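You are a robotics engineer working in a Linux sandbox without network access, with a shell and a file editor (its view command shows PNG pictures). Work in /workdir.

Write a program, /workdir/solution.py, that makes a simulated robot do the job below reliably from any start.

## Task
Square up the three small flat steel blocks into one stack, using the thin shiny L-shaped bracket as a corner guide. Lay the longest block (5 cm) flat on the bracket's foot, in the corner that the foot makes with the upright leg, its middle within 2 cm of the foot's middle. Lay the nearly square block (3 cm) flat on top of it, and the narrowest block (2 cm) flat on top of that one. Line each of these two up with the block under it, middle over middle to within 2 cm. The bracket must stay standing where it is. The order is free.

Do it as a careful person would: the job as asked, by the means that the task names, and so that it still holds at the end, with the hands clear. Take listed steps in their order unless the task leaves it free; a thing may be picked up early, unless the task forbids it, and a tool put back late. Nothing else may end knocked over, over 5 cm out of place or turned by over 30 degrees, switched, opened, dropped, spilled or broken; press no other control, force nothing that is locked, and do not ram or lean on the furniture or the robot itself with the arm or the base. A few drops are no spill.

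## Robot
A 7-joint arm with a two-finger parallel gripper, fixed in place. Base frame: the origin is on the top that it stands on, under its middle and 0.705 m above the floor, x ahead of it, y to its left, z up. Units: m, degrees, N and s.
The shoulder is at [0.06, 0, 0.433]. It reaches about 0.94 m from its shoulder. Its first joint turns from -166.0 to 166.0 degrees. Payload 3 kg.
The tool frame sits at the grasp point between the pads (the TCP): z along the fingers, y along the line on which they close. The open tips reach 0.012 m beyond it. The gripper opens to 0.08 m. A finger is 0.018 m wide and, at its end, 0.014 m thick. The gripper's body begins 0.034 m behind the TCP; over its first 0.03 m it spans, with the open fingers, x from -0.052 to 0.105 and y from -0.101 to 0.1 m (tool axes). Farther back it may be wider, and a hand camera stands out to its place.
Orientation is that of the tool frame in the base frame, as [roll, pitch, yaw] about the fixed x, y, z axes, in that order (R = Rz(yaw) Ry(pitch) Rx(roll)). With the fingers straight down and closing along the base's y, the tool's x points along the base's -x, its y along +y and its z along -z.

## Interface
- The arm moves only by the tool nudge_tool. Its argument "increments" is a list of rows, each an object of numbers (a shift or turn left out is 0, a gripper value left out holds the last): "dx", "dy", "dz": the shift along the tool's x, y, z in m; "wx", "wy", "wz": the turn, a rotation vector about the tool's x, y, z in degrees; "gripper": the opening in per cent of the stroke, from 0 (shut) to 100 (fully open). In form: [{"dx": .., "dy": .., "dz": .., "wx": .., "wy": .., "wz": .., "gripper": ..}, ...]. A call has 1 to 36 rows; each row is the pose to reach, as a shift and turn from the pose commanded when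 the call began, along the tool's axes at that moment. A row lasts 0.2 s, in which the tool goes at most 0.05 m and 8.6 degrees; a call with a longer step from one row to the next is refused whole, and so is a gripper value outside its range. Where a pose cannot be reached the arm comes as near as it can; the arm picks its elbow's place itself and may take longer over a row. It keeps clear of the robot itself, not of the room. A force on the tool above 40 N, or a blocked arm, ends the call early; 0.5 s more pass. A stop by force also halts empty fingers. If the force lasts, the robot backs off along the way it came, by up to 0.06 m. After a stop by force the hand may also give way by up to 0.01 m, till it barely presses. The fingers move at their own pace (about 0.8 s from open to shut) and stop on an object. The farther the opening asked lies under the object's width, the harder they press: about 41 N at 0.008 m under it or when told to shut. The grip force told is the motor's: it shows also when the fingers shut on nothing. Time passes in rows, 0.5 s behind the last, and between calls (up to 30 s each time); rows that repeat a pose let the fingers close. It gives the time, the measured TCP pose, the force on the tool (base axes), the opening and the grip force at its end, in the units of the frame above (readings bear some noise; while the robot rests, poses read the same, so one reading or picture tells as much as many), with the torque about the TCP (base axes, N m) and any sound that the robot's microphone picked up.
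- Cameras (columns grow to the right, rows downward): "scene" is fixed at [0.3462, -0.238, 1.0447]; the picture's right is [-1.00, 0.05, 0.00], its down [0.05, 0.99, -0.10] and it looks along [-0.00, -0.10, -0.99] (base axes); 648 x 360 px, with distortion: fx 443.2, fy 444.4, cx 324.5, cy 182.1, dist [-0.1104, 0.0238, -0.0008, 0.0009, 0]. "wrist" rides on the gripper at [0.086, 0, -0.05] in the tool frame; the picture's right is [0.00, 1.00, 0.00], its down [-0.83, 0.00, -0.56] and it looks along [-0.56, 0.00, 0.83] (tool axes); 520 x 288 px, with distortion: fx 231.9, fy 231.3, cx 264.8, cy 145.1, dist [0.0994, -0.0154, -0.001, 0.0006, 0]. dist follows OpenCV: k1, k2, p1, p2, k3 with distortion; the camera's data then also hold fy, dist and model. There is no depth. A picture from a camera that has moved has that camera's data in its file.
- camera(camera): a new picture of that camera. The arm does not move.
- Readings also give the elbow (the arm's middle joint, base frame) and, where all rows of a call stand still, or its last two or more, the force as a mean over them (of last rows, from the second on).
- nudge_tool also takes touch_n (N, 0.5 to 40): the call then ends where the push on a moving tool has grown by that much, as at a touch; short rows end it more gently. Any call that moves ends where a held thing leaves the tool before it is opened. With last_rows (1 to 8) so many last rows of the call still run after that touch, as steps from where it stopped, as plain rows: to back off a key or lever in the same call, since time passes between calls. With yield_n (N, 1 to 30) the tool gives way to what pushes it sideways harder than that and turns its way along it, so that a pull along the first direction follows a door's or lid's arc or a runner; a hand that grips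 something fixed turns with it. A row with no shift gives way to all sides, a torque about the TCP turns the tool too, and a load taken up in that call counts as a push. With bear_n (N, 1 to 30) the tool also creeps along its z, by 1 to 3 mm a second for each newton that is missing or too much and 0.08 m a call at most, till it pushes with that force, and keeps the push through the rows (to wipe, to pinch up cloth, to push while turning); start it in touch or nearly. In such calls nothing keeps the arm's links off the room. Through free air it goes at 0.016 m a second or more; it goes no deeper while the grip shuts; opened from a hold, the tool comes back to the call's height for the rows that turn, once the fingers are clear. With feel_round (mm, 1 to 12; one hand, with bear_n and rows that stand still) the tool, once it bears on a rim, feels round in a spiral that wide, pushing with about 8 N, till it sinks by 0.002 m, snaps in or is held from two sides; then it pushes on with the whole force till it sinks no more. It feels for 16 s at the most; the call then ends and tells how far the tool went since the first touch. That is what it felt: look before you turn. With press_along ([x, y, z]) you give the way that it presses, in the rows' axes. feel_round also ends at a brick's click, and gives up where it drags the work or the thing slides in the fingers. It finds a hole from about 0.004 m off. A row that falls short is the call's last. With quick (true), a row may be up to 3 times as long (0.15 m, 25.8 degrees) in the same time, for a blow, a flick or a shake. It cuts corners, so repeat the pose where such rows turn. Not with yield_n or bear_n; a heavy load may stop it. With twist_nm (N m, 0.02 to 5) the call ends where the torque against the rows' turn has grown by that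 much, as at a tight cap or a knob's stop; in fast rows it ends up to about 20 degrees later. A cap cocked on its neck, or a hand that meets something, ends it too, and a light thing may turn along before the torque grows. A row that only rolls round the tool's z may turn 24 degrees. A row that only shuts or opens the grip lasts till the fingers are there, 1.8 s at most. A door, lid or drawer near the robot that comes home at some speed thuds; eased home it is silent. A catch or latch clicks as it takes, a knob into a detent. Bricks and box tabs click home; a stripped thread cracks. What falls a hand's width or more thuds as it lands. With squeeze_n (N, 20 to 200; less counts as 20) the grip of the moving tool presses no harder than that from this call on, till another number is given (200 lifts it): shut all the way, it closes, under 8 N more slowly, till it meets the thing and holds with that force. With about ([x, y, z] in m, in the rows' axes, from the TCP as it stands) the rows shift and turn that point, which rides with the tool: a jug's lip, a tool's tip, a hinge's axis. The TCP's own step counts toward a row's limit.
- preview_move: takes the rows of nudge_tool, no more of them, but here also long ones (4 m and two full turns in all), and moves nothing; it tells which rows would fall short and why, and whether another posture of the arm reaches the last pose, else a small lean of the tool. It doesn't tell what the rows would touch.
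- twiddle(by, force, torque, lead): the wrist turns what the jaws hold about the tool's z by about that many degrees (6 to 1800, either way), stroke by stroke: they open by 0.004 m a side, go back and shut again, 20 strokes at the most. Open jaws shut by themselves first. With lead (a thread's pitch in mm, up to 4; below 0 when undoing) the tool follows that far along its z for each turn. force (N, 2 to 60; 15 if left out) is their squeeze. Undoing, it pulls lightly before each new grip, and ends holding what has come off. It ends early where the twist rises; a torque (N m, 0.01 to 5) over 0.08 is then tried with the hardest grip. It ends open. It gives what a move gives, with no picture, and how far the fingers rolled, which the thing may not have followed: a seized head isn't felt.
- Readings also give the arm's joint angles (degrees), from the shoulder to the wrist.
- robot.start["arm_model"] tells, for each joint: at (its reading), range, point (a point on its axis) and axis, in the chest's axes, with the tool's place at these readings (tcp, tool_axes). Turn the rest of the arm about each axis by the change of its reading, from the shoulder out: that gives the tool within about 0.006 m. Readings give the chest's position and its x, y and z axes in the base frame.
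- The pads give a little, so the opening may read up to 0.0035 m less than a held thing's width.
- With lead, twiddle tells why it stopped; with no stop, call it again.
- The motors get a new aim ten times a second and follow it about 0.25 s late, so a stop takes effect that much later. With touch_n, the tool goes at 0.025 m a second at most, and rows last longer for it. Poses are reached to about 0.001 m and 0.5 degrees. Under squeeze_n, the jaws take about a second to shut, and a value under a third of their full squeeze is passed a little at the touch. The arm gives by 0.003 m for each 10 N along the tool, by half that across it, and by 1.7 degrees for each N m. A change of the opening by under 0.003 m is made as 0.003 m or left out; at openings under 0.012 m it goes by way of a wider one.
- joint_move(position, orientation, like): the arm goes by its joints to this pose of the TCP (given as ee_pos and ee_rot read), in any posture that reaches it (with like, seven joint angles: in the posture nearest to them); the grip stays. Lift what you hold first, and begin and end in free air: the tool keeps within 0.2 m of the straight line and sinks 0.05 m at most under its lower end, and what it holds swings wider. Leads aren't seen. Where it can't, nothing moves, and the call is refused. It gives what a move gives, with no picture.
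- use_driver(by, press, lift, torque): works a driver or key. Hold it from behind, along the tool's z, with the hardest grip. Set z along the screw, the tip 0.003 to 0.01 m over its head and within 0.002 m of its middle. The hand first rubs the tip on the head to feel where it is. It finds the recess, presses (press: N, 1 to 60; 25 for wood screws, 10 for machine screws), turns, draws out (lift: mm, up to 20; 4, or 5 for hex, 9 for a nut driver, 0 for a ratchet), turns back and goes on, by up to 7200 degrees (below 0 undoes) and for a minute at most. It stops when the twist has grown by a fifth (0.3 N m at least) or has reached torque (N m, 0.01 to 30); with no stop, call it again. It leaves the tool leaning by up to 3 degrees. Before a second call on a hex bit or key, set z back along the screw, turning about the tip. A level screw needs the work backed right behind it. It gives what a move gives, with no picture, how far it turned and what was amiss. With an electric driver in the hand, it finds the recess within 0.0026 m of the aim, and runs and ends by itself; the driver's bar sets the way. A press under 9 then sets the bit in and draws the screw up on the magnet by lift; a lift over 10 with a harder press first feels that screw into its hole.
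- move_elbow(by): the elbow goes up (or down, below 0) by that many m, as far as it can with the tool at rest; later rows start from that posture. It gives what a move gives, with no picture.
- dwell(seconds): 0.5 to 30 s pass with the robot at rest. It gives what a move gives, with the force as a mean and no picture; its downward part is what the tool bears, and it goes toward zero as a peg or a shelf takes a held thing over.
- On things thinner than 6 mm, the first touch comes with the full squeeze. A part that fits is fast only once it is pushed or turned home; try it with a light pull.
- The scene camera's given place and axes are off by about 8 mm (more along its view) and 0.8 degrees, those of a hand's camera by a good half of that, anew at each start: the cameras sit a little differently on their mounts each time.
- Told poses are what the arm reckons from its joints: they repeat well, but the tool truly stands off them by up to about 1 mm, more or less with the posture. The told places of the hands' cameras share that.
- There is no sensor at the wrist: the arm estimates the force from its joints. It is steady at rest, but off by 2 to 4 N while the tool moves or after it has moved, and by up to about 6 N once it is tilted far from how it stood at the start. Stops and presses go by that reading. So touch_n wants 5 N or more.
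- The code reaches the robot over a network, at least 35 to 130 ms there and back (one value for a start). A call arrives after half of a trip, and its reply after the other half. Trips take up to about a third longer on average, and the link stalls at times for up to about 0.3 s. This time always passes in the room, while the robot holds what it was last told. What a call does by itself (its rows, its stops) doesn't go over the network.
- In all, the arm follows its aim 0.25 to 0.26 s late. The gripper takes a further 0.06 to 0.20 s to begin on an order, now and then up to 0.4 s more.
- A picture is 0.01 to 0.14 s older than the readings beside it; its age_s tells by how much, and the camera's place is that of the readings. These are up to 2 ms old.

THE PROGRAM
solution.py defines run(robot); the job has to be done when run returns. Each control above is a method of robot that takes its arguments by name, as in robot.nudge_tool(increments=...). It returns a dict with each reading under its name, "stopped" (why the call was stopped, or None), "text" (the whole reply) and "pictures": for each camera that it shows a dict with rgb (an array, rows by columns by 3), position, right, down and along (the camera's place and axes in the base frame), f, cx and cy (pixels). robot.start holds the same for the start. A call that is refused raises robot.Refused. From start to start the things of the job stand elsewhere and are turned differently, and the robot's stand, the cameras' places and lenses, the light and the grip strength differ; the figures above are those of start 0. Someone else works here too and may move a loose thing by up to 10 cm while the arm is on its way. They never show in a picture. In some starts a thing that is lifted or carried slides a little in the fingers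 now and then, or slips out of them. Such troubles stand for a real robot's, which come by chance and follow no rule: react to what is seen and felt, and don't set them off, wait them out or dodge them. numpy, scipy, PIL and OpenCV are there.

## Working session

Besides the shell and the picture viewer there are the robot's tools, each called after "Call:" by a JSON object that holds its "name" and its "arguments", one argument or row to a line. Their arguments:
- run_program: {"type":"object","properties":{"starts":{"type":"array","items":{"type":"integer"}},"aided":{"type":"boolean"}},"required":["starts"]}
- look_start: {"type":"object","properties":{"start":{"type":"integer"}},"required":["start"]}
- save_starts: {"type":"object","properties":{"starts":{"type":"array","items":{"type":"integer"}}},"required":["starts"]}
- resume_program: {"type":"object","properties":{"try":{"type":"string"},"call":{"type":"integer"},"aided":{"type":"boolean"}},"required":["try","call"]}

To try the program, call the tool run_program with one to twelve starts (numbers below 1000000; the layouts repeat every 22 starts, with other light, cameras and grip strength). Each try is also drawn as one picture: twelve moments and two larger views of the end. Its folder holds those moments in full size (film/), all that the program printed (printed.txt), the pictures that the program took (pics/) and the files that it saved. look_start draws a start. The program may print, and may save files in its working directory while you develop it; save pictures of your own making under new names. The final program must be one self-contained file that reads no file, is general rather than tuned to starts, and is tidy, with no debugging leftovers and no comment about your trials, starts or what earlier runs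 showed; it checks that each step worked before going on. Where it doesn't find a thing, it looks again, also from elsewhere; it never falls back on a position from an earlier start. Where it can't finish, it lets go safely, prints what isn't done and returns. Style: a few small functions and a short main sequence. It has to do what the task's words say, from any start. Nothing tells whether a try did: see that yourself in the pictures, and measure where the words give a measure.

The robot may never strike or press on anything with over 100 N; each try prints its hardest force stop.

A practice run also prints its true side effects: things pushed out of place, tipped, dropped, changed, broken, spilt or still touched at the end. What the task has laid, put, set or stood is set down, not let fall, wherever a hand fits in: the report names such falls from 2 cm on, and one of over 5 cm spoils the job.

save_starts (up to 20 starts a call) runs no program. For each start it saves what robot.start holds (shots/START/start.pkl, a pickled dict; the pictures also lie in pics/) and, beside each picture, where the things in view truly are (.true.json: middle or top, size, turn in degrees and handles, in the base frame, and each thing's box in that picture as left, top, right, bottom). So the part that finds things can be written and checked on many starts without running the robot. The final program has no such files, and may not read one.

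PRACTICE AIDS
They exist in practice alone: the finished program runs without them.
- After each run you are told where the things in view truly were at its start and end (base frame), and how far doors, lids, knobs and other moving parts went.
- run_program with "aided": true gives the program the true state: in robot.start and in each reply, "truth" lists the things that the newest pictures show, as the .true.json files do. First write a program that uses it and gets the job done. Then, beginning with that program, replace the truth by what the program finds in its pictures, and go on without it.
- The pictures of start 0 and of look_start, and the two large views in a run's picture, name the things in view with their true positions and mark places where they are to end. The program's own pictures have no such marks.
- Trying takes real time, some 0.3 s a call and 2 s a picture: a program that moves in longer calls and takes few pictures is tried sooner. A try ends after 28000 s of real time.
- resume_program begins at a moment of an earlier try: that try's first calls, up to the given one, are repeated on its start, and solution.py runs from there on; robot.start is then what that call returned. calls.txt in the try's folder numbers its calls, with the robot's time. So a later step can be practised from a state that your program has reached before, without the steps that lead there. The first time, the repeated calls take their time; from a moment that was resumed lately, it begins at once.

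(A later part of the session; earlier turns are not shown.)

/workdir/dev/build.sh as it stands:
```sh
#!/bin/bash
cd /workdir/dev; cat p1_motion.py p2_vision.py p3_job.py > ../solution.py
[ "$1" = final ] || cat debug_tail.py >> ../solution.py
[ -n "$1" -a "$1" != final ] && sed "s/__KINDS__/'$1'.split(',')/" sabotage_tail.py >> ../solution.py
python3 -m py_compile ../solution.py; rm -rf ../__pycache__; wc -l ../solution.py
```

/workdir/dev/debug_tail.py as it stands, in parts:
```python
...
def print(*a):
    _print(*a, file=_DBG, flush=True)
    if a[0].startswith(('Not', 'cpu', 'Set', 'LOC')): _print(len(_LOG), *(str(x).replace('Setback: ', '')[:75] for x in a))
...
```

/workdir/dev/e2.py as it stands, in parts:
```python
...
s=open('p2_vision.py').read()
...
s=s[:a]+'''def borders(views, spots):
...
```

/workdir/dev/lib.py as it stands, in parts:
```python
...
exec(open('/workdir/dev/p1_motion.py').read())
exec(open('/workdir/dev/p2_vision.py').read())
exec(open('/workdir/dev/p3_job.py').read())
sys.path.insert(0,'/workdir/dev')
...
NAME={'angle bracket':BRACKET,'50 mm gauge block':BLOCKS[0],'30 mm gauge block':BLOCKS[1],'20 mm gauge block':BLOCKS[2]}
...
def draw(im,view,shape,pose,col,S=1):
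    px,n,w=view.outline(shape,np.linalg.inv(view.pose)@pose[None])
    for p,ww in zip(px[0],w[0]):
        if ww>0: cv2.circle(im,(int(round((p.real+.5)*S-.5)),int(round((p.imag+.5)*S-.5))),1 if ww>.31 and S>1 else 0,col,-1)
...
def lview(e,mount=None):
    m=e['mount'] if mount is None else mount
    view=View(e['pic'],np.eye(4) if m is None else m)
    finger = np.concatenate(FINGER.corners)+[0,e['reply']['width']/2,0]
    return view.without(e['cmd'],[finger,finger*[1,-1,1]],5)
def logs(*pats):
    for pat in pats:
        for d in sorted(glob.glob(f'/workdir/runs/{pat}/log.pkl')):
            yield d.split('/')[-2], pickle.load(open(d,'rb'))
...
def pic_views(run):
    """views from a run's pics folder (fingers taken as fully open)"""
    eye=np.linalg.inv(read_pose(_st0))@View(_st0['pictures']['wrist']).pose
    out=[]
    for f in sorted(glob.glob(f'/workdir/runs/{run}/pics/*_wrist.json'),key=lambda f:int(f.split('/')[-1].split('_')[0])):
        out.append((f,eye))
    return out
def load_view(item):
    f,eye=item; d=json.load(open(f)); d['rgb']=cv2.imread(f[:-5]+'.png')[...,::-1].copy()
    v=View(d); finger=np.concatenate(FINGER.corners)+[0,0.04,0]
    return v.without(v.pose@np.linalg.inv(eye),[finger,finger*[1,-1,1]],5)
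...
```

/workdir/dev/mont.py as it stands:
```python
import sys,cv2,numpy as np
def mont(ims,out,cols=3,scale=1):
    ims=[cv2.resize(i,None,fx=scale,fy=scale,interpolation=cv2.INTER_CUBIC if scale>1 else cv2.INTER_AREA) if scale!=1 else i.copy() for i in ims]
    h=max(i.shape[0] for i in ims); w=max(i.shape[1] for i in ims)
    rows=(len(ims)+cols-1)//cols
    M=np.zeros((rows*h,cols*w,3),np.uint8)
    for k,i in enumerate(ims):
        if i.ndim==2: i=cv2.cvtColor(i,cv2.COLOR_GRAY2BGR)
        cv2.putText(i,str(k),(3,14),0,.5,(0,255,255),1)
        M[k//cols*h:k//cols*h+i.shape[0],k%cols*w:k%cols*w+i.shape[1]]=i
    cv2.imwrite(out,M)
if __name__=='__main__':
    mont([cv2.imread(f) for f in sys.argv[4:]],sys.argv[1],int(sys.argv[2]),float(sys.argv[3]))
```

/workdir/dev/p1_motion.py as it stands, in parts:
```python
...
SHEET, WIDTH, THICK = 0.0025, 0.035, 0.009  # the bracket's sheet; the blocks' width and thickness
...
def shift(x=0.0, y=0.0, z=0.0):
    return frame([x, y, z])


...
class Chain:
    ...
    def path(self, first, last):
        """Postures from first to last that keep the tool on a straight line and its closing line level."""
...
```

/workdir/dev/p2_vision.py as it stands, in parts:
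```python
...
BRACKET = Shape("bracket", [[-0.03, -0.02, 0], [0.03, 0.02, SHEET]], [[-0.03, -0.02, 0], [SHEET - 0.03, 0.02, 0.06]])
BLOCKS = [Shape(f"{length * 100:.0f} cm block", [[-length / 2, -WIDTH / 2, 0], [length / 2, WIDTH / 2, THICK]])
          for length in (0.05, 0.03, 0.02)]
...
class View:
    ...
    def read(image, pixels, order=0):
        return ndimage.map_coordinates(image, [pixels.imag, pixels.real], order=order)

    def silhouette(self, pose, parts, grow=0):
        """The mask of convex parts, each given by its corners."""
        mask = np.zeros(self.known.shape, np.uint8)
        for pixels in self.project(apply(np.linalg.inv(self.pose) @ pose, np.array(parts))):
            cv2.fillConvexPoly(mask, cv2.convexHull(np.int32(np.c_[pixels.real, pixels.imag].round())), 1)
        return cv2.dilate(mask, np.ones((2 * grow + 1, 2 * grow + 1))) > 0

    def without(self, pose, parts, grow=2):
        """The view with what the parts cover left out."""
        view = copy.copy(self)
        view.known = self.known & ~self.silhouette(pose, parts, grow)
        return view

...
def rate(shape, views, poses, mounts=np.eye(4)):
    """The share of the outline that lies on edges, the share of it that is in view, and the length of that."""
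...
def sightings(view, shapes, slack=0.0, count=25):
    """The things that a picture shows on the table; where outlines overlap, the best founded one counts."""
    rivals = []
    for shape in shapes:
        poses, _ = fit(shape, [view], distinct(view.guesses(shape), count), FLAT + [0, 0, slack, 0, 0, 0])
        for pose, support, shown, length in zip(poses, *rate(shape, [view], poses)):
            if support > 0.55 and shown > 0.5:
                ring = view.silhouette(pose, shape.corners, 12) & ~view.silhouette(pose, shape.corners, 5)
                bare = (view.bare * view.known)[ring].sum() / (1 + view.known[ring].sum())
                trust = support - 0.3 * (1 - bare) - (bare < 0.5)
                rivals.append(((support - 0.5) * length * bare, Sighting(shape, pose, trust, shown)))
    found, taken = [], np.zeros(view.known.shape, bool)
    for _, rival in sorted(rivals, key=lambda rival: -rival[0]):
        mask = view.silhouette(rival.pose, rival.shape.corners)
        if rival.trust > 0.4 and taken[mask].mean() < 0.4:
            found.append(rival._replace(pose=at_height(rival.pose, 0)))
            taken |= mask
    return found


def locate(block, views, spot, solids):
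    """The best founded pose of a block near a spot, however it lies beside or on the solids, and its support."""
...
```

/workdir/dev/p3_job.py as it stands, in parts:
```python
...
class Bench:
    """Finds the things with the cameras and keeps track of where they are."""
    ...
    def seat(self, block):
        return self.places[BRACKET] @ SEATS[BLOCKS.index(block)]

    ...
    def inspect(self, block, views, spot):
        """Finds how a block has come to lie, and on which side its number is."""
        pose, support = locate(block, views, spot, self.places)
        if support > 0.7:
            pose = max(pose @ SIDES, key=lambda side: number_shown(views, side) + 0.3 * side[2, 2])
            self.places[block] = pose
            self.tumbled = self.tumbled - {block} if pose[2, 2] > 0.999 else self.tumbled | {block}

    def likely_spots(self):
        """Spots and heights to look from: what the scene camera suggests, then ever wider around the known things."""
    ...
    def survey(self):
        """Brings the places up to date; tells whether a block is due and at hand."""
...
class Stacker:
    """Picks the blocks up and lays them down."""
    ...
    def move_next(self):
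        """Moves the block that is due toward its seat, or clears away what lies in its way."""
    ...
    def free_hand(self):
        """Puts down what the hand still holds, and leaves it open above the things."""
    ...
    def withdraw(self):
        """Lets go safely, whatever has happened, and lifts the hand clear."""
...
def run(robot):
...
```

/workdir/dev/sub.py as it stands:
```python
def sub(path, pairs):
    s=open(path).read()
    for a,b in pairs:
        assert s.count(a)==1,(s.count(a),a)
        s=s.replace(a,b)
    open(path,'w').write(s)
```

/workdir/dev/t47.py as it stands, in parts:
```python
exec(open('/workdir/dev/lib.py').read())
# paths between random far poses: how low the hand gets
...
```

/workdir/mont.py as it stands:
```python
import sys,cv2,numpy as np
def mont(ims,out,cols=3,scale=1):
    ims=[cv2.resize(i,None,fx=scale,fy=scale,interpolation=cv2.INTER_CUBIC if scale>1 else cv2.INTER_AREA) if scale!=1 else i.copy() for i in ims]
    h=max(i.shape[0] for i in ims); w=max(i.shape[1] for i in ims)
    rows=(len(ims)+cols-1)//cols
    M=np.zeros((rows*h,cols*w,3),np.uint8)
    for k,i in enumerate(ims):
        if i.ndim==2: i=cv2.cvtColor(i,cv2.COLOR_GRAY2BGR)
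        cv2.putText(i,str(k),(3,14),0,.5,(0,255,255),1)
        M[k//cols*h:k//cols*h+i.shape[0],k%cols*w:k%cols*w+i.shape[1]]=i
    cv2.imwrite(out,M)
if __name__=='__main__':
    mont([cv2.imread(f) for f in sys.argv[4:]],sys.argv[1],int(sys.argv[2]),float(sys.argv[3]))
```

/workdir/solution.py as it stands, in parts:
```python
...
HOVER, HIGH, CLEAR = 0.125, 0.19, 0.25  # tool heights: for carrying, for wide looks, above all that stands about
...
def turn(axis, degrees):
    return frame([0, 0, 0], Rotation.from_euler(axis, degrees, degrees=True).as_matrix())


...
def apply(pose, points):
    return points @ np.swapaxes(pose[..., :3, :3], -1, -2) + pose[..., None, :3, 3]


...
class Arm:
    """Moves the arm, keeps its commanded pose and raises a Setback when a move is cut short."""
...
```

View /tmp/m.png

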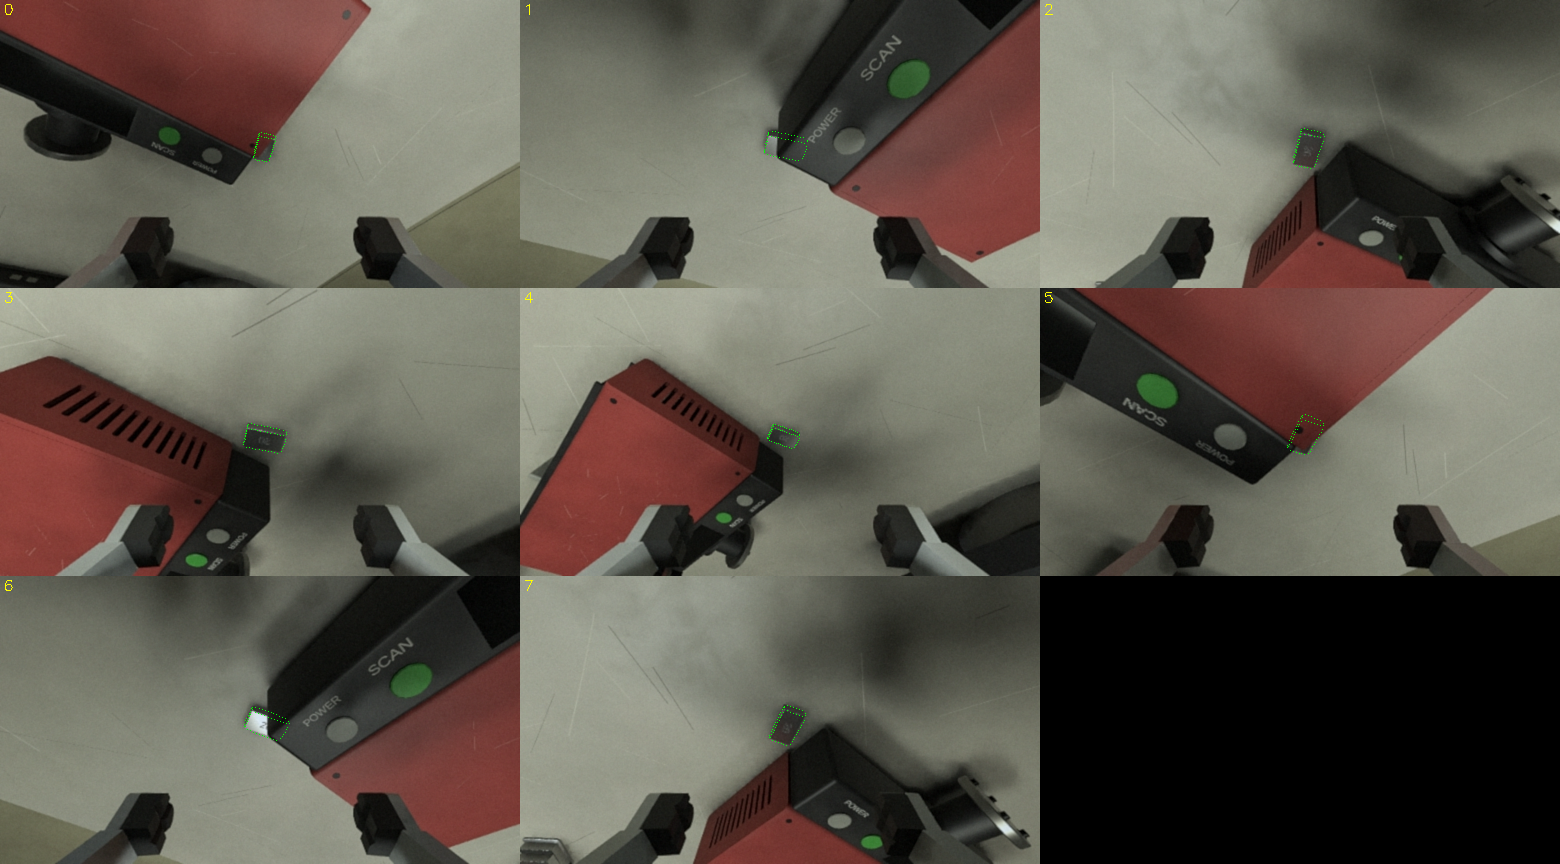

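```bash
cd /workdir/dev; python3 - <<'E'
from sub import sub
sub('p2_vision.py', [
('''    def without(self, pose, parts, grow=2):
''', '''    def bare_around(self, shape, pose):
        """The share of a thing's surroundings that is bare surface."""
        ring = self.known & self.silhouette(pose, shape.corners, 12) & ~self.silhouette(pose, shape.corners, 5)
        return self.bare[ring].sum() / (1 + ring.sum())

    def without(self, pose, parts, grow=2):
'''),
('''                ring = view.silhouette(pose, shape.corners, 12) & ~view.silhouette(pose, shape.corners, 5)
                bare = (view.bare * view.known)[ring].sum() / (1 + view.known[ring].sum())
''', '''                bare = view.bare_around(shape, pose)
'''),
])
sub('p3_job.py', [
('''        pose, support = locate(block, views, spot, self.places)
        if support > 0.7:
''', '''        pose, support = locate(block, views, spot, self.places)
        plain = [view for view in views
                 if rate(block, [view], pose[None])[0] > 0.6 and view.bare_around(block, pose) > 0.5]
        if support <= 0.7 and 1 < len(plain) < len(views):  # something tall hides it from the other sides
            views, (pose, support) = plain, locate(block, plain, spot, self.places)
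        if support > 0.7:
'''),
])
E
cat > /tmp/t.py <<'E'
exec(open('/workdir/dev/lib.py').read())
import re,os
from multiprocessing import Pool
def decide(block,views,spot,places):
    pose,support=locate(block,views,spot,places); s0=support
    per=[(float(rate(block,[v],pose[None])[0][0]),float(v.bare_around(block,pose))) for v in views]
    plain=[v for v,(a,b) in zip(views,per) if a>0.6 and b>0.5]
    if support<=0.7 and 1<len(plain)<len(views): pose,support=locate(block,plain,spot,places)
    return pose,s0,support,np.round(per,2).tolist()
def job(d):
    out=[]; L=None; pics=[]
    for line in open(d+'/debug.txt'):
        m=re.match(r'  pic (\d+) .*(\[\'.*)',line)
        if m: pics.append((int(m[1]),m[2]))
        m=re.match(r'LOCATE (\d) cm block \[(\S+) (\S+) \S+\].*support (\S+)',line)
        if m and float(m[4])<=0.72:
            L=L or pickle.load(open(d+'/log.pkl','rb'))
            kind='follow' if 'follow' in pics[-1][1] else 'review'
            ids=[i for i,w in pics[-4:] if kind in w]
            e=L[ids[-1]]; block=BLOCKS['532'.index(m[1])]
            places={s:e['places'][s.name] for s in (BRACKET,*BLOCKS) if s.name in e['places'] and s is not block}
            if BRACKET not in places or len(ids)<2: continue
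            views=[lview(L[i]).without(places[BRACKET],BRACKET.corners[1:]) for i in ids]
            pose,s0,s1,per=decide(block,views,np.array([float(m[2]),float(m[3])]),places)
            tr=[t for i in ids for t in (L[i]['truth'] or []) if NAME.get(t['name']) is block]
            c=(pose@shift(z=THICK/2))[:3,3]
            out.append(f"{d.split('/')[-1]} {ids} {block.name} {s0:.2f}->{s1:.2f} err {np.linalg.norm(c-tr[-1]['centre'])*1e3 if tr else np.nan:.0f} {per}")
    return out
ds=[os.path.dirname(f) for f in sorted(glob.glob('/workdir/runs/0[12][0-9]_*/log.pkl')+glob.glob('/workdir/runs/03[02]_*/log.pkl')) if os.path.exists(os.path.dirname(f)+'/debug.txt')]
with Pool(4) as p:
    for o in p.imap(job,ds):
        for l in o: print(l)
P=pic_views('040_start409')
for ids,spot in (((100,101,102,103),(.4068,.1365)),((113,114,115,116),(.406,.137)),((104,105,106),(-.04,.34)),((96,97,98,99),(.50,.025))):
    r=decide(BLOCKS[2],[load_view(P[i+1]) for i in ids],np.array(spot),{}); print(ids,r[0][:3,3]*1000,r[0][2,2],r[1:])
E
time python3 /tmp/t.py 2>&1 | cut -c1-200
```

```text
014_start41 [44, 45, 46, 47] 2 cm block 0.33->0.33 err 430 [[0.3, 0.9], [0.46, 0.89], [0.31, 0.72], [0.26, 1.0]]
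018_start46 [25, 26, 27, 28] 5 cm block 0.50->0.82 err 524 [[0.28, 0.96], [0.73, 0.85], [0.74, 0.83], [0.3, 0.89]]
018_start46 [29, 30, 31, 32] 5 cm block 0.46->0.46 err 690 [[0.6, 0.79], [0.42, 0.6], [0.4, 0.47], [0.39, 0.65]]
018_start49 [42, 43, 44, 45] 5 cm block 0.65->0.85 err 7 [[0.54, 0.9], [0.82, 0.68], [0.6, 0.71], [0.82, 0.77]]
018_start49 [46, 47, 48, 49] 3 cm block 0.54->0.54 err 97 [[0.55, 0.33], [0.61, 0.15], [0.53, 0.1], [0.47, 0.29]]
018_start49 [61, 62, 63, 64] 3 cm block 0.54->0.54 err 11 [[0.52, 0.86], [0.49, 0.91], [0.48, 0.64], [0.83, 0.99]]
018_start49 [70, 71, 72, 73] 3 cm block 0.34->0.34 err nan [[0.45, 0.31], [0.46, 0.31], [0.01, 0.0], [0.38, 0.32]]
019_start53 [82, 83, 84, 85] 2 cm block 0.60->0.77 err 137 [[0.8, 0.98], [0.45, 0.41], [0.75, 0.65], [0.51, 0.12]]
019_start53 [86, 87, 88, 89] 2 cm block 0.53->0.53 err 141 [[0.38, 0.64], [0.96, 0.49], [0.53, 0.55], [0.12, 0.97]]
019_start55 [37, 38, 39, 40] 2 cm block 0.57->0.78 err 750 [[0.78, 0.99], [0.4, 0.46], [0.81, 0.69], [0.43, 0.38]]
019_start55 [41, 42, 43, 44] 2 cm block 0.58->0.71 err 749 [[0.6, 0.67], [0.67, 0.68], [0.38, 0.49], [0.83, 1.0]]
019_start55 [54, 55, 56, 57] 2 cm block 0.45->0.45 err 893 [[0.44, 0.54], [0.54, 0.49], [0.33, 0.72], [0.49, 0.42]]
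026_start206 [97, 98, 99, 100] 3 cm block 0.87->0.87 err 2 [[0.91, 0.94], [0.84, 1.0], [0.81, 0.73], [0.84, 0.87]]
029_start358 [40, 41, 42, 43] 2 cm block 0.83->0.83 err 1 [[0.93, 1.0], [0.43, 1.0], [0.61, 1.0], [0.86, 1.0]]
032_start409 [21, 22, 23] 5 cm block 0.41->0.41 err 183 [[0.48, 0.3], [0.43, 0.32], [0.31, 0.89]]
(100, 101, 102, 103) [406.58 138.59  -1.83] 0.9998108256812283 (np.float64(0.6116108453531942), np.float64(0.8764657029879283), [[0.42, 0.45], [0.33, 0.61], [0.83, 0.77], [0.89, 0.75]])
(113, 114, 115, 116) [405.79 137.4    0.  ] 1.0 (np.float64(0.6113447261028839), np.float64(0.8120513291445339), [[0.81, 0.7], [0.3, 0.35], [0.5, 0.68], [0.82, 0.73]])
(104, 105, 106) [-76.98 420.44   1.58] 0.9924916840508988 (np.float64(0.5374487647651232), np.float64(0.5374487647651232), [[0.6, 0.0], [0.36, 0.0], [0.62, 0.0]])
(96, 97, 98, 99) [447.9   39.4    9.29] 0.01796526076523535 (np.float64(0.33487834872537886), np.float64(0.33487834872537886), [[0.33, 1.0], [0.69, 1.0], [0.18, 0.67], [0.14, 1.0]])
real	0m17.376s
user	0m26.140s
sys	0m1.350s
```

```bash
cd /workdir/dev; cat > /tmp/t2.py <<'E'
exec(open('/workdir/dev/lib.py').read())
import re
fs=[]
for d,ids,b in (('018_start46',[25,26,27,28],0),('018_start49',[42,43,44,45],0),('019_start53',[82,83,84,85],2),('019_start55',[37,38,39,40],2)):
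    L=pickle.load(open(f'/workdir/runs/{d}/log.pkl','rb')); txt=open(f'/workdir/runs/{d}/debug.txt').read()
    m=re.search(r'LOCATE \d cm block \[(\S+) (\S+) ',txt[txt.index(f'pic {ids[-1]} '):]); e=L[ids[-1]]; block=BLOCKS[b]
    places={s:e['places'][s.name] for s in (BRACKET,*BLOCKS) if s.name in e['places'] and s is not block}
    views=[lview(L[i]).without(places[BRACKET],BRACKET.corners[1:]) for i in ids]
    pose,s=locate(block,views,np.array([float(m[1]),float(m[2])]),places); print(d,pose[:3,3]*1000,pose[2,2])
    for i,v in zip(ids,views):
        im=v.rgb.copy(); draw(im,v,block,pose,(0,255,0)); f=f'/tmp/c{d}{i}.png'; cv2.imwrite(f,im[...,::-1]); fs.append(f)
import subprocess; subprocess.run(['python3','mont.py','/tmp/m.png','4','0.8',*fs])
E
python3 /tmp/t2.py
```

```text
018_start46 [ 779.48 -151.21   16.  ] 0.19525854860829073
018_start49 [770.43 110.66   8.23] 0.9905814366596137
019_start53 [619.02  -3.44  21.38] 0.9978637308275992
019_start55 [404.55 -50.89  20.37] 0.9996234434209912
```

View /tmp/m.png

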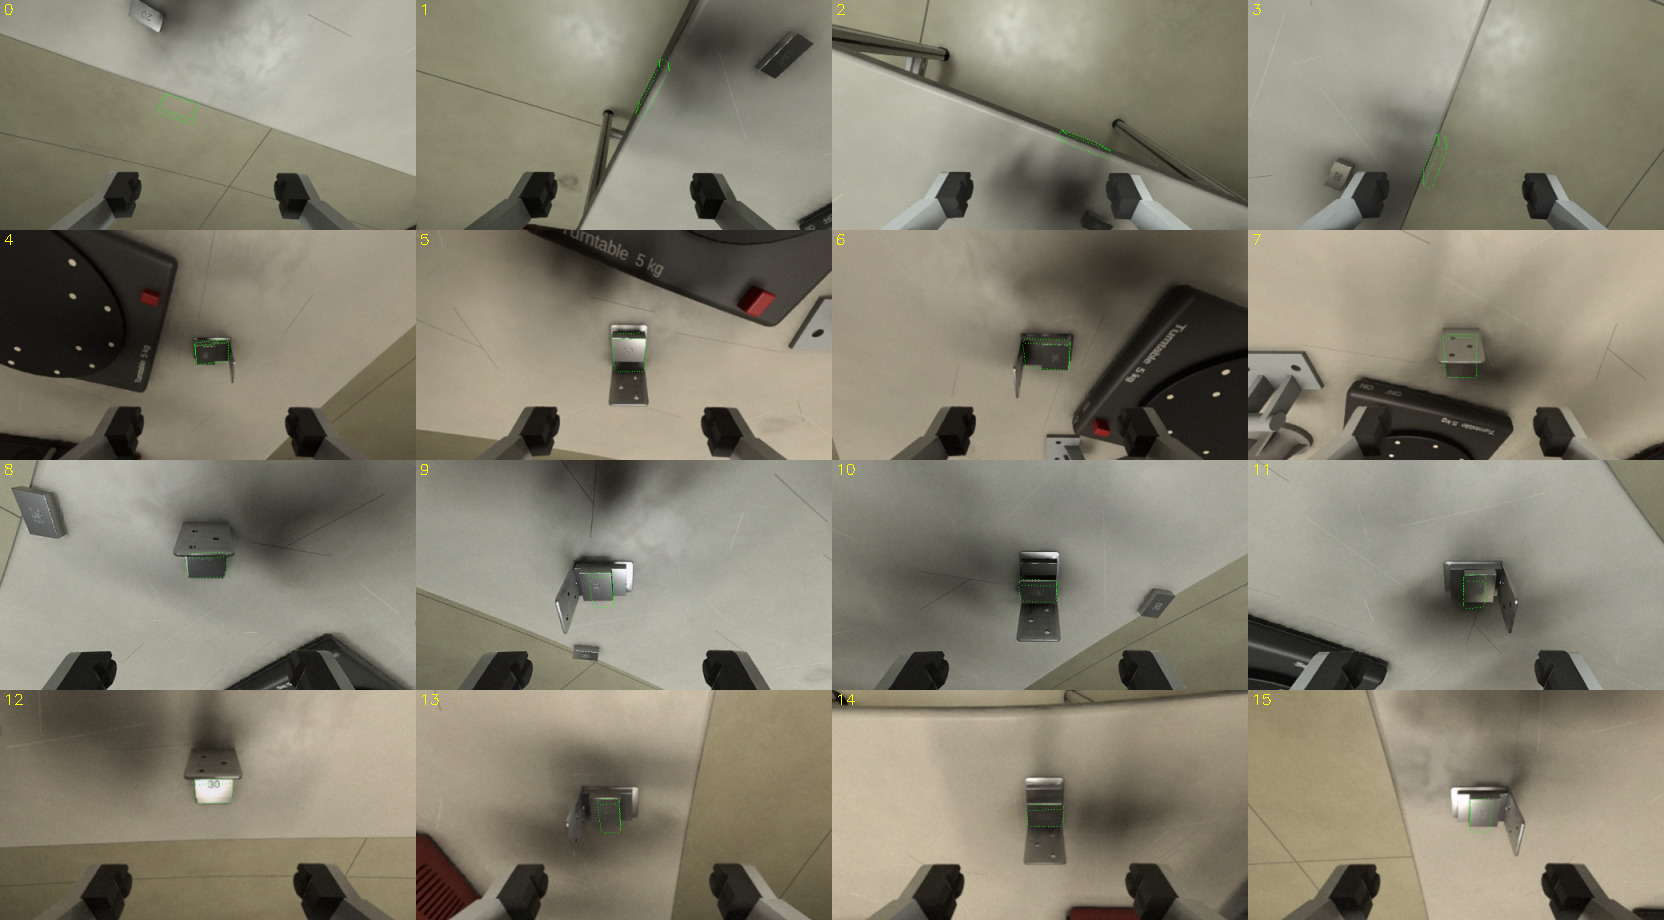

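```bash
cd /workdir/dev; python3 - <<'E'
from sub import sub
sub('p3_job.py', [
('''        plain = [view for view in views
                 if rate(block, [view], pose[None])[0] > 0.6 and view.bare_around(block, pose) > 0.5]
        if support <= 0.7 and 1 < len(plain) < len(views):  # something tall hides it from the other sides
            views, (pose, support) = plain, locate(block, plain, spot, self.places)
''', '''        if support <= 0.7 and apply(pose, block.corners[0])[:, 2].max() < THICK + 0.003:
            views = [view for view in views  # on the table, something tall may hide it from some sides
                     if rate(block, [view], pose[None])[0] > 0.7 and view.bare_around(block, pose) > 0.5]
            support = rate(block, views, pose[None])[0] if len(views) > 1 else 0
'''),
])
E
python3 - <<'E'
s=open('/tmp/t.py').read()
s=s.replace("if a>0.6 and b>0.5]","if a>0.7 and b>0.5]").replace("if support<=0.7 and 1<len(plain)<len(views): pose,support=locate(block,plain,spot,places)","if support<=0.7 and len(plain)>1 and apply(pose,block.corners[0])[:,2].max()<THICK+.003: support=float(rate(block,plain,pose[None])[0][0])")
open('/tmp/t.py','w').write(s)
E
python3 /tmp/t.py 2>&1 | cut -c1-150; awk '$2>836 && $2<842' /workdir/runs/040_start409/calls.txt
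./build.sh; cat >> ../solution.py <<'E'
def _run(robot):
    arm = Arm(robot); bench = Bench(arm); st = Stacker(arm, bench)
    bench.places[BRACKET] = shift(0.769, 0.047) @ turn('z', -147)
    bench.mount = np.eye(4); arm.roomy = shift(0.546, 0.065, HOVER)
    for b in BLOCKS[:2]: bench.places[b] = bench.seat(b); bench.limits[b] = 0.015
    bench.table += [np.array(p) for p in ([0.879, 0.083], [0.769, 0.047], [0.421, 0.105], [0.572, 0.078])]
    bench.tumbled.add(BLOCKS[2]); bench.traces[BLOCKS[2]] = np.array([0.50, 0.025])
    for _ in range(25):
        try:
            st.free_hand()
            if not bench.survey(): break
            st.move_next()
        except Setback as s: print(f'Setback: {s}')
    st.withdraw()
E
```

```text
014_start41 [44, 45, 46, 47] 2 cm block 0.33->0.33 err 430 [[0.3, 0.9], [0.46, 0.89], [0.31, 0.72], [0.26, 1.0]]
018_start46 [25, 26, 27, 28] 5 cm block 0.50->0.50 err 524 [[0.28, 0.96], [0.73, 0.85], [0.74, 0.83], [0.3, 0.89]]
018_start46 [29, 30, 31, 32] 5 cm block 0.46->0.46 err 690 [[0.6, 0.79], [0.42, 0.6], [0.4, 0.47], [0.39, 0.65]]
018_start49 [42, 43, 44, 45] 5 cm block 0.65->0.65 err 6 [[0.54, 0.9], [0.82, 0.68], [0.6, 0.71], [0.82, 0.77]]
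018_start49 [46, 47, 48, 49] 3 cm block 0.54->0.54 err 97 [[0.55, 0.33], [0.61, 0.15], [0.53, 0.1], [0.47, 0.29]]
018_start49 [61, 62, 63, 64] 3 cm block 0.54->0.54 err 11 [[0.52, 0.86], [0.49, 0.91], [0.48, 0.64], [0.83, 0.99]]
018_start49 [70, 71, 72, 73] 3 cm block 0.34->0.34 err nan [[0.45, 0.31], [0.46, 0.31], [0.01, 0.0], [0.38, 0.32]]
019_start53 [82, 83, 84, 85] 2 cm block 0.60->0.60 err 137 [[0.8, 0.98], [0.45, 0.41], [0.75, 0.65], [0.51, 0.12]]
019_start53 [86, 87, 88, 89] 2 cm block 0.53->0.53 err 141 [[0.38, 0.64], [0.96, 0.49], [0.53, 0.55], [0.12, 0.97]]
019_start55 [37, 38, 39, 40] 2 cm block 0.57->0.57 err 750 [[0.78, 0.99], [0.4, 0.46], [0.81, 0.69], [0.43, 0.38]]
019_start55 [41, 42, 43, 44] 2 cm block 0.58->0.58 err 749 [[0.6, 0.67], [0.67, 0.68], [0.38, 0.49], [0.83, 1.0]]
019_start55 [54, 55, 56, 57] 2 cm block 0.45->0.45 err 893 [[0.44, 0.54], [0.54, 0.49], [0.33, 0.72], [0.49, 0.42]]
026_start206 [97, 98, 99, 100] 3 cm block 0.87->0.87 err 2 [[0.91, 0.94], [0.84, 1.0], [0.81, 0.73], [0.84, 0.87]]
029_start358 [40, 41, 42, 43] 2 cm block 0.83->0.83 err 1 [[0.93, 1.0], [0.43, 1.0], [0.61, 1.0], [0.86, 1.0]]
032_start409 [21, 22, 23] 5 cm block 0.41->0.41 err 183 [[0.48, 0.3], [0.43, 0.32], [0.31, 0.89]]
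(100, 101, 102, 103) [406.73 137.92  -1.13] 0.9975823467599788 (np.float64(0.6116108453531942), 0.8568487611274871, [[0.42, 0.45], [0.33, 0.61], [0.83
(113, 114, 115, 116) [406.47 138.23  -1.6 ] 0.9997511249659963 (np.float64(0.6113447261028839), 0.818509906998091, [[0.81, 0.7], [0.3, 0.35], [0.5, 0.
(104, 105, 106) [-76.98 420.44   1.58] 0.9924916840508988 (np.float64(0.5374487647651232), np.float64(0.5374487647651232), [[0.6, 0.0], [0.36, 0.0], [
(96, 97, 98, 99) [447.9   39.4    9.29] 0.01796526076523535 (np.float64(0.33487834872537886), np.float64(0.33487834872537886), [[0.33, 1.0], [0.69, 1.
505 836.5 s joint_move
506 836.6 s camera
507 840.5 s joint_move
508 840.6 s camera
1094 ../solution.py
```

Call:
{"name": "resume_program", "arguments": {
  "try": "040_start409",
  "call": 506,
  "aided": true
}}

```text
start 409: the program ran to its end; ended at 1482 s after 386 calls; force stops 0; side effects: gauge block tipped; picture: runs/041_start409/film.png
truly, at the start (base frame, m): 50 mm gauge block middle [0.879, 0.083, 0.005], turned 32.0 degrees; angle bracket middle [0.769, 0.047, 0.03], turned -147.0 degrees; 30 mm gauge block middle [0.421, 0.105, 0.005], turned 87.0 degrees; 20 mm gauge block middle [0.572, 0.078, 0.005], turned -126.0 degrees
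truly, at the end (base frame, m): 50 mm gauge block middle [0.777, 0.043, 0.007], turned 30.0 degrees; angle bracket middle [0.773, 0.049, 0.03], turned -147.0 degrees; 30 mm gauge block middle [0.78, 0.052, 0.016], turned 33.0 degrees; 20 mm gauge block middle [0.766, 0.028, 0.022], turned -84.0 degrees; scanner power key middle [0.411, 0.198, 0.07], slid to -0.0 (shut 0.0, open 0.002); scanner scan key middle [0.411, 0.238, 0.07], slid to -0.0 (shut 0.0, open 0.002)
truly, parts that move: turntable switch slides from 0 (shut) to 18 (open) mm: 0 at the start, 0 to 0 on the way, 0 at the end; turntable plate turns from 0 (shut) to 360 (open) degrees: 0 at the start, 0 to 0 on the way, 0 at the end; battery latch turns from 0 (shut) to 90 (open) degrees: 0 at the start, 0 to 0 on the way, 0 at the end; lens shutter slides from 0 (shut) to 34 (open) mm: 0 at the start, 0 to 0 on the way, 0 at the end; scanner scan key slides from 0 (shut) to 2 (open) mm: -0 at the start, -0 to -0 on the way, -0 at the end; scanner power key slides from 0 (shut) to 2 (open) mm: -0 at the start, -0 to -0 on the way, -0 at the end
4 LOCATE 2 cm block [0.5686 0.0536 -0.0015] yaw 32.0 tilt 4 support 0.86
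4 LOCATED up 1.00 [1.45, 0.0]
7 nothing bears the 2 cm block
15 LOCATE 3 cm block [0.7745 0.0508 0.0143] yaw -58.6 tilt 8 support 0.41
19 LOCATE 3 cm block [0.6694 0.0128 0.0000] yaw 7.0 tilt 0 support 0.93
19 LOCATED up 1.00 [1.65, 0.0]
21 a block slipped out of the fingers
29 LOCATE 3 cm block [0.6631 0.0121 -0.0018] yaw 23.9 tilt 1 support 0.92
29 LOCATED up 1.00 [1.65, 0.0]
40 LOCATE 3 cm block [0.7780 0.0501 0.0104] yaw 32.5 tilt 3 support 0.72
40 LOCATED up 1.00 [0.81, 0.0]
44 LOCATE 2 cm block [0.5472 0.0469 0.0000] yaw -29.5 tilt 0 support 0.90
44 LOCATED up 1.00 [1.38, 0.0]
46 a block slipped out of the fingers
54 LOCATE 2 cm block [0.5566 0.0366 -0.0016] yaw -13.4 tilt 2 support 0.88
54 LOCATED up -1.00 [0.0, -1.61]
56 a block slipped out of the fingers
64 LOCATE 2 cm block [0.6207 0.1263 -0.0016] yaw 13.8 tilt 3 support 0.88
64 LOCATED up 1.00 [1.54, 0.0]
73 a block slipped out of the fingers
77 LOCATE 2 cm block [0.7851 0.0443 0.0206] yaw -56.8 tilt 12 support 0.40
81 LOCATE 3 cm block [0.7806 0.0518 0.0098] yaw 32.0 tilt 2 support 0.69
85 LOCATE 2 cm block [0.7786 0.0460 0.0121] yaw 35.3 tilt 5 support 0.51
89 LOCATE 2 cm block [0.7753 0.0481 0.0103] yaw 32.0 tilt 2 support 0.48
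97 LOCATE 3 cm block [0.3431 0.6427 0.0147] yaw -0.3 tilt 7 support 0.49
101 LOCATE 2 cm block [0.3954 0.5970 -0.0019] yaw 91.9 tilt 2 support 0.51
113 LOCATE 3 cm block [0.7920 -0.1528 0.0093] yaw -0.4 tilt 86 support 0.34
119 cpu 52.049875256
```

```bash
grep -v -E "^ +(seen|pic)|^EDGE" /workdir/runs/041_start409/debug.txt | cut -c1-250
```

```text
LOCATE 2 cm block [0.5686 0.0536 -0.0015] yaw 32.0 tilt 4 support 0.86
LOCATED up 1.00 [1.45, 0.0]
PLAN 2 cm block from [0.5686 0.0536 -0.0015] yaw 32.0 to [0.7711 0.0484 0.0205] yaw 33.0 aside False span 0.035 lean 20 offset [-0.004  0.   ] cost 0.30
     refit 2 cm block n=1 support 0.92 moved [ 1.2 -0.8  0. ] 0.1
     refit 2 cm block n=1 support 0.85 moved [ 0.6  0.3 -0. ] 0.1
     lower touch=True z 0.0152 goal 0.0140 F [-0.3, 1.2, 0.8]
RAMP from [0.568 0.053 0.015] need [0. 0. 0.] got [0. 0.]
RAMP from [0.759 0.041 0.036] need [0. 0. 0.] got [0. 0.]
     refit top face n=1 support 0.92 moved [-17.7   0.    0.1] 0.0
     refit stack n=1 support 0.66 moved [0.7 2.1 0. ] -0.4
RAMP from [0.775 0.051 0.036] need [0. 0. 0.] got [0. 0.]
     lower touch=False z 0.0308 goal 0.0308 F [-0.7, 1.1, -0.9]
Setback: nothing bears the 2 cm block
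RAMP from [0.548 0.047 0.015] need [0. 0. 0.] got [0. 0.]
     lower touch=True z 0.0182 goal 0.0103 F [0.2, 1.0, 1.0]
     refit bracket n=4 support 0.72 moved [-1.2  1.5  0. ] -0.1
     refit stack n=4 support 0.59 moved [-1.   1.4  0. ] -0.3
     refit top face n=4 support 0.42 moved [10.5  6.6  0. ] 0.0
     refit top face n=4 support 0.84 moved [0.2 7.3 0. ] -1.5
REVIEW 1 [array([1.4, 5.8, 0. ])]
LOCATE 3 cm block [0.7745 0.0508 0.0143] yaw -58.6 tilt 8 support 0.41
LOCATE 3 cm block [0.6694 0.0128 0.0000] yaw 7.0 tilt 0 support 0.93
LOCATED up 1.00 [1.65, 0.0]
PLAN 3 cm block from [0.6694 0.0128 0.0000] yaw -173.0 to [0.7730 0.0477 0.0115] yaw -147.1 aside False span 0.035 lean -20 offset [0.006 0.   ] cost 1.00
     refit 3 cm block n=1 support 0.94 moved [-0.3  0.2  0. ] -0.7
     refit 3 cm block n=1 support 0.75 moved [ 4.9 -1.2  0. ] -2.1
     lower touch=False z 0.0154 goal 0.0154 F [-0.7, 1.6, -0.6]
RAMP from [0.659 0.013 0.015] need [0. 0. 0.] got [0. 0.]
     STOP nudge_tool 964.3 [0.6583, 0.0125, 0.0821] stopped in row 4: the held thing left the tool; the commanded pose is now the measured one None
Setback: a block slipped out of the fingers
     refit bracket n=4 support 0.70 moved [-0.1 -0.4  0. ] -0.2
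     refit stack n=4 support 0.64 moved [-0. -0.  0.] 0.2
     refit top face n=4 support 0.81 moved [ 0.1 -0.2  0. ] 0.4
REVIEW 1 [array([1.5, 6.1, 0. ])]
LOCATE 3 cm block [0.6631 0.0121 -0.0018] yaw 23.9 tilt 1 support 0.92
LOCATED up 1.00 [1.65, 0.0]
PLAN 3 cm block from [0.6631 0.0121 -0.0018] yaw -156.1 to [0.7728 0.0481 0.0115] yaw -147.3 aside False span 0.035 lean -20 offset [0.006 0.   ] cost 1.00
     refit 3 cm block n=1 support 0.91 moved [-0.8  0.8  0. ] -0.4
     refit 3 cm block n=1 support 0.85 moved [ 0.5 -0.2 -0. ] -0.2
     lower touch=False z 0.0136 goal 0.0136 F [-0.1, 1.4, 3.2]
RAMP from [0.658 0.01  0.014] need [0. 0. 0.] got [0. 0.]
RAMP from [0.759 0.04  0.027] need [0. 0. 0.] got [0. 0.]
     refit top face n=1 support 0.78 moved [ 5.8  0.  -0.5] 0.0
     refit stack n=1 support 0.67 moved [-0.2  0.6  0. ] 0.8
RAMP from [0.766 0.043 0.027] need [0. 0. 0.] got [0. 0.]
     lower touch=True z 0.0269 goal 0.0223 F [1.3, 1.2, -1.0]
     refit bracket n=4 support 0.68 moved [0.2 0.2 0. ] 0.5
     refit stack n=4 support 0.63 moved [0.2 0.2 0. ] 0.4
     refit top face n=4 support 0.63 moved [-5.7  0.4  0. ] 0.5
     refit top face n=4 support 0.74 moved [0.2 0.2 0. ] -0.7
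REVIEW 1 [array([1.6, 6.1, 0. ])]
LOCATE 3 cm block [0.7780 0.0501 0.0104] yaw 32.5 tilt 3 support 0.72
LOCATED up 1.00 [0.81, 0.0]
LOCATE 2 cm block [0.5472 0.0469 0.0000] yaw -29.5 tilt 0 support 0.90
LOCATED up 1.00 [1.38, 0.0]
PLAN 2 cm block from [0.5472 0.0469 0.0000] yaw -29.5 to [0.7728 0.0479 0.0205] yaw -146.8 aside False span 0.035 lean -10 offset [0.004 0.   ] cost 1.25
     refit 2 cm block n=1 support 0.89 moved [-0.4  1.   0. ] 0.5
     refit 2 cm block n=1 support 0.66 moved [2. 1. 0.] -1.4
     lower touch=False z 0.0144 goal 0.0144 F [-0.4, 1.1, 1.7]
RAMP from [0.553 0.046 0.014] need [-0.   -0.02  0.  ] got [-0.   -0.02]
     STOP nudge_tool 1092.5 [0.5523, 0.0317, 0.0904] stopped in row 5: the held thing left the tool; the commanded pose is now the measured one None
Setback: a block slipped out of the fingers
     refit bracket n=4 support 0.67 moved [-0.1 -0.2  0. ] -0.2
     refit stack n=4 support 0.64 moved [ 0.  -0.3  0. ] -0.3
     refit top face n=4 support 0.68 moved [-0.3  0.5  0. ] 1.5
     refit top face n=4 support 0.90 moved [-0.1  0.   0. ] 0.2
REVIEW 2 [array([1.6, 6.3, 0. ]), array([-5.2,  0.6, -1.2])]
LOCATE 2 cm block [0.5566 0.0366 -0.0016] yaw -13.4 tilt 2 support 0.88
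LOCATED up -1.00 [0.0, -1.61]
PLAN 2 cm block from [0.5566 0.0369 0.0074] yaw -13.4 to [0.6839 0.0822 0.0182] yaw -60.0 aside False span 0.020 lean -50 offset [-0.     0.007] cost 3.55
     refit 2 cm block n=1 support 0.96 moved [-0.2 -1.8  0. ] -0.1
     refit 2 cm block n=1 support 0.93 moved [-0.4 -0.6  0. ] 0.4
     lower touch=False z 0.0142 goal 0.0142 F [1.6, 2.2, 2.0]
RAMP from [0.555 0.033 0.014] need [-0.    -0.009  0.   ] got [-0.    -0.009]
RAMP from [0.689 0.085 0.026] need [ 0.    -0.024  0.   ] got [-0.017 -0.024]
     STOP joint_move 1156.4 [0.6425, 0.0438, 0.1199] the held thing left the tool; the commanded pose is now the measured one None
Setback: a block slipped out of the fingers
     refit bracket n=4 support 0.71 moved [0.  0.4 0. ] 0.1
     refit stack n=4 support 0.65 moved [0.1 0.4 0. ] 0.2
     refit top face n=4 support 0.69 moved [-0.3 -0.3 -0. ] -1.3
     refit top face n=4 support 0.89 moved [ 0.1 -0.1  0. ] 0.1
REVIEW 2 [array([1.6, 5.8, 0. ]), array([-5. ,  0.5, -1.2])]
LOCATE 2 cm block [0.6207 0.1263 -0.0016] yaw 13.8 tilt 3 support 0.88
LOCATED up 1.00 [1.54, 0.0]
PLAN 2 cm block from [0.6207 0.1263 -0.0016] yaw -166.2 to [0.7729 0.0477 0.0205] yaw 33.0 aside False span 0.035 lean 40 offset [-0.004  0.   ] cost 1.30
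     refit 2 cm block n=1 support 0.96 moved [ 0.5 -0.2  0. ] -0.4
     refit 2 cm block n=1 support 0.83 moved [ 1.  -0.2  0. ] -0.9
     lower touch=True z 0.0172 goal 0.0144 F [-0.6, 0.4, 2.2]
RAMP from [0.623 0.128 0.017] need [ 0.    -0.067  0.   ] got [ 0.    -0.067]
RAMP from [0.761 0.04  0.036] need [-0.001 -0.023  0.   ] got [-0.017 -0.023]
     refit top face n=1 support 0.94 moved [-17.8  -0.    0. ] 0.0
     refit stack n=1 support 0.66 moved [-0.5  1.3  0. ] 2.9
RAMP from [0.777 0.051 0.036] need [-0.001 -0.034  0.   ] got [-0.025 -0.034]
     lower touch=True z 0.0395 goal 0.0314 F [0.0, 1.8, 0.3]
     refit bracket n=4 support 0.66 moved [-3.3  0.   0. ] 0.1
     refit stack n=4 support 0.58 moved [-3.2  0.   0. ] 0.2
     refit top face n=4 support 0.71 moved [14.1 -0.6  0. ] 2.5
     refit top face n=4 support 0.75 moved [ 3.  -0.4  0. ] 0.0
     refit top face n=4 support 0.86 moved [-3.  -0.1  0. ] -0.9
REVIEW 2 [array([1.9, 5.7, 0. ]), array([-4.7,  0.9, -1.1]), array([-10.3,   0.6,   0. ])]
PLAN 2 cm block from [0.7846 0.0547 0.0205] yaw -144.5 to [0.7757 0.0495 0.0205] yaw -146.8 aside False span 0.035 lean -10 offset [0.004 0.   ] cost 1.25
     refit 2 cm block n=1 support 0.85 moved [-2.4  0.2  0. ] -1.8
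     refit 2 cm block n=1 support 0.60 moved [-4.6  0.8  0. ] -1.1
     lower touch=False z 0.0349 goal 0.0349 F [0.9, 0.4, 0.0]
RAMP from [0.781 0.052 0.035] need [-0.001 -0.036  0.   ] got [-0.027 -0.035]
     STOP nudge_tool 1263.4 [0.7545, 0.017, 0.125] stopped in row 7: the held thing left the tool; the commanded pose is now the measured one None
Setback: a block slipped out of the fingers
     refit bracket n=4 support 0.66 moved [ 0.3 -0.2  0. ] -0.0
     refit stack n=4 support 0.63 moved [ 0.3 -0.2  0. ] -0.1
LOCATE 2 cm block [0.7851 0.0443 0.0206] yaw -56.8 tilt 12 support 0.40
     refit top face n=4 support 0.64 moved [0.2 0.6 0. ] 0.1
     refit top face n=4 support 0.64 moved [0.7 0.2 0. ] 1.1
REVIEW 1 [array([2.3, 6.1, 0. ])]
LOCATE 3 cm block [0.7806 0.0518 0.0098] yaw 32.0 tilt 2 support 0.69
LOCATE 2 cm block [0.7786 0.0460 0.0121] yaw 35.3 tilt 5 support 0.51
LOCATE 2 cm block [0.7753 0.0481 0.0103] yaw 32.0 tilt 2 support 0.48
LOCATE 3 cm block [0.3431 0.6427 0.0147] yaw -0.3 tilt 7 support 0.49
LOCATE 2 cm block [0.3954 0.5970 -0.0019] yaw 91.9 tilt 2 support 0.51
LOCATE 3 cm block [0.7920 -0.1528 0.0093] yaw -0.4 tilt 86 support 0.34
cpu 52.049875256
```

```bash
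cd /workdir/runs; python3 - <<'E'
import glob,re,numpy as np
rows=[]
for f in sorted(glob.glob('02[2-9]_*/debug.txt')+glob.glob('030_*/debug.txt')):
    L=open(f).read().split('\n'); blk=None
    for i,l in enumerate(L):
        if l.startswith('PLAN'): blk=l[5:9]; lean=re.search(r'lean (\S+)',l)[1]
        m=re.search(r'refit top face n=1 support (\S+) moved \[\s*(\S+)',l)
        if m:
            rv=next((x for x in L[i:] if x.startswith(('REVIEW','Setback'))),'')
            rows.append((f.split('/')[0],blk,lean,float(m[1]),float(m[2]),rv))
d=np.array([r[4] for r in rows]); print(len(rows), np.histogram(np.abs(d),[0,1,2,4,6,8,10,14,30]))
for r in rows:
    if abs(r[4])>5: print(*r)
E
sed -n 60,100p /workdir/dev/sabotage_tail.py; python3 - <<'E'
import json,glob
for s in (0,1,5,8):
    for f in glob.glob(f'/workdir/shots/{s}/pics/*scene.true.json'):
        t=json.load(open(f)); t=t if isinstance(t,list) else t.get('things',t)
        print(s,[(x['name'],x.get('centre'),x.get('size'),x.get('yaw')) for x in t if 'scanner' in x['name'] and 'key' not in x['name']])
E
```

```text
109 (array([69, 20, 12,  6,  1,  1,  0,  0]), array([ 0,  1,  2,  4,  6,  8, 10, 14, 30]))
025_start204 5 cm 20 0.89 -8.0 REVIEW 1 [array([ 1.4, -0.4,  0. ])]
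030_start372 3 cm 40 0.91 6.4 REVIEW 2 [array([ 0. ,  1.1, -0. ]), array([0.4, 0.1, 0. ])]
        if st == 0: self.bench.places[block] = self.bench.places[block] @ SIDES[1]; self.bench.tumbled.add(block); _state[block] = 1
        return _plan0(self, block, aside or _state[block] == 1)
    def _rel(self, block, pose, flat):
        if _state.get(block) == 1 and pose[2, 2] > 0.5 and self.arm.held: _state[block] = 2; flat = False; print('Set harness flipped', block.name)
        _rel0(self, block, pose, flat)
    Stacker.plan, Stacker.pick, Bench.release = _plan, _pick0, _rel
if 'lost' in _KINDS:
    _pb0 = Bench.place_bracket; _lost = set()
    def _pb(self, pose, support):
        n = len(self.stacked())
        if n and n not in _lost: _lost.add(n); support = 0
        _pb0(self, pose, support)
    Bench.place_bracket, Stacker.plan, Stacker.pick = _pb, _plan0, _pick0
0 []
1 [('red scanner panel', [0.251, 0.32, 0.05], [0.241, 0.32, 0.1], 0.0)]
5 []
8 [('red scanner panel', [-0.049, 0.403, 0.05], [0.241, 0.32, 0.1], 45.0)]
```

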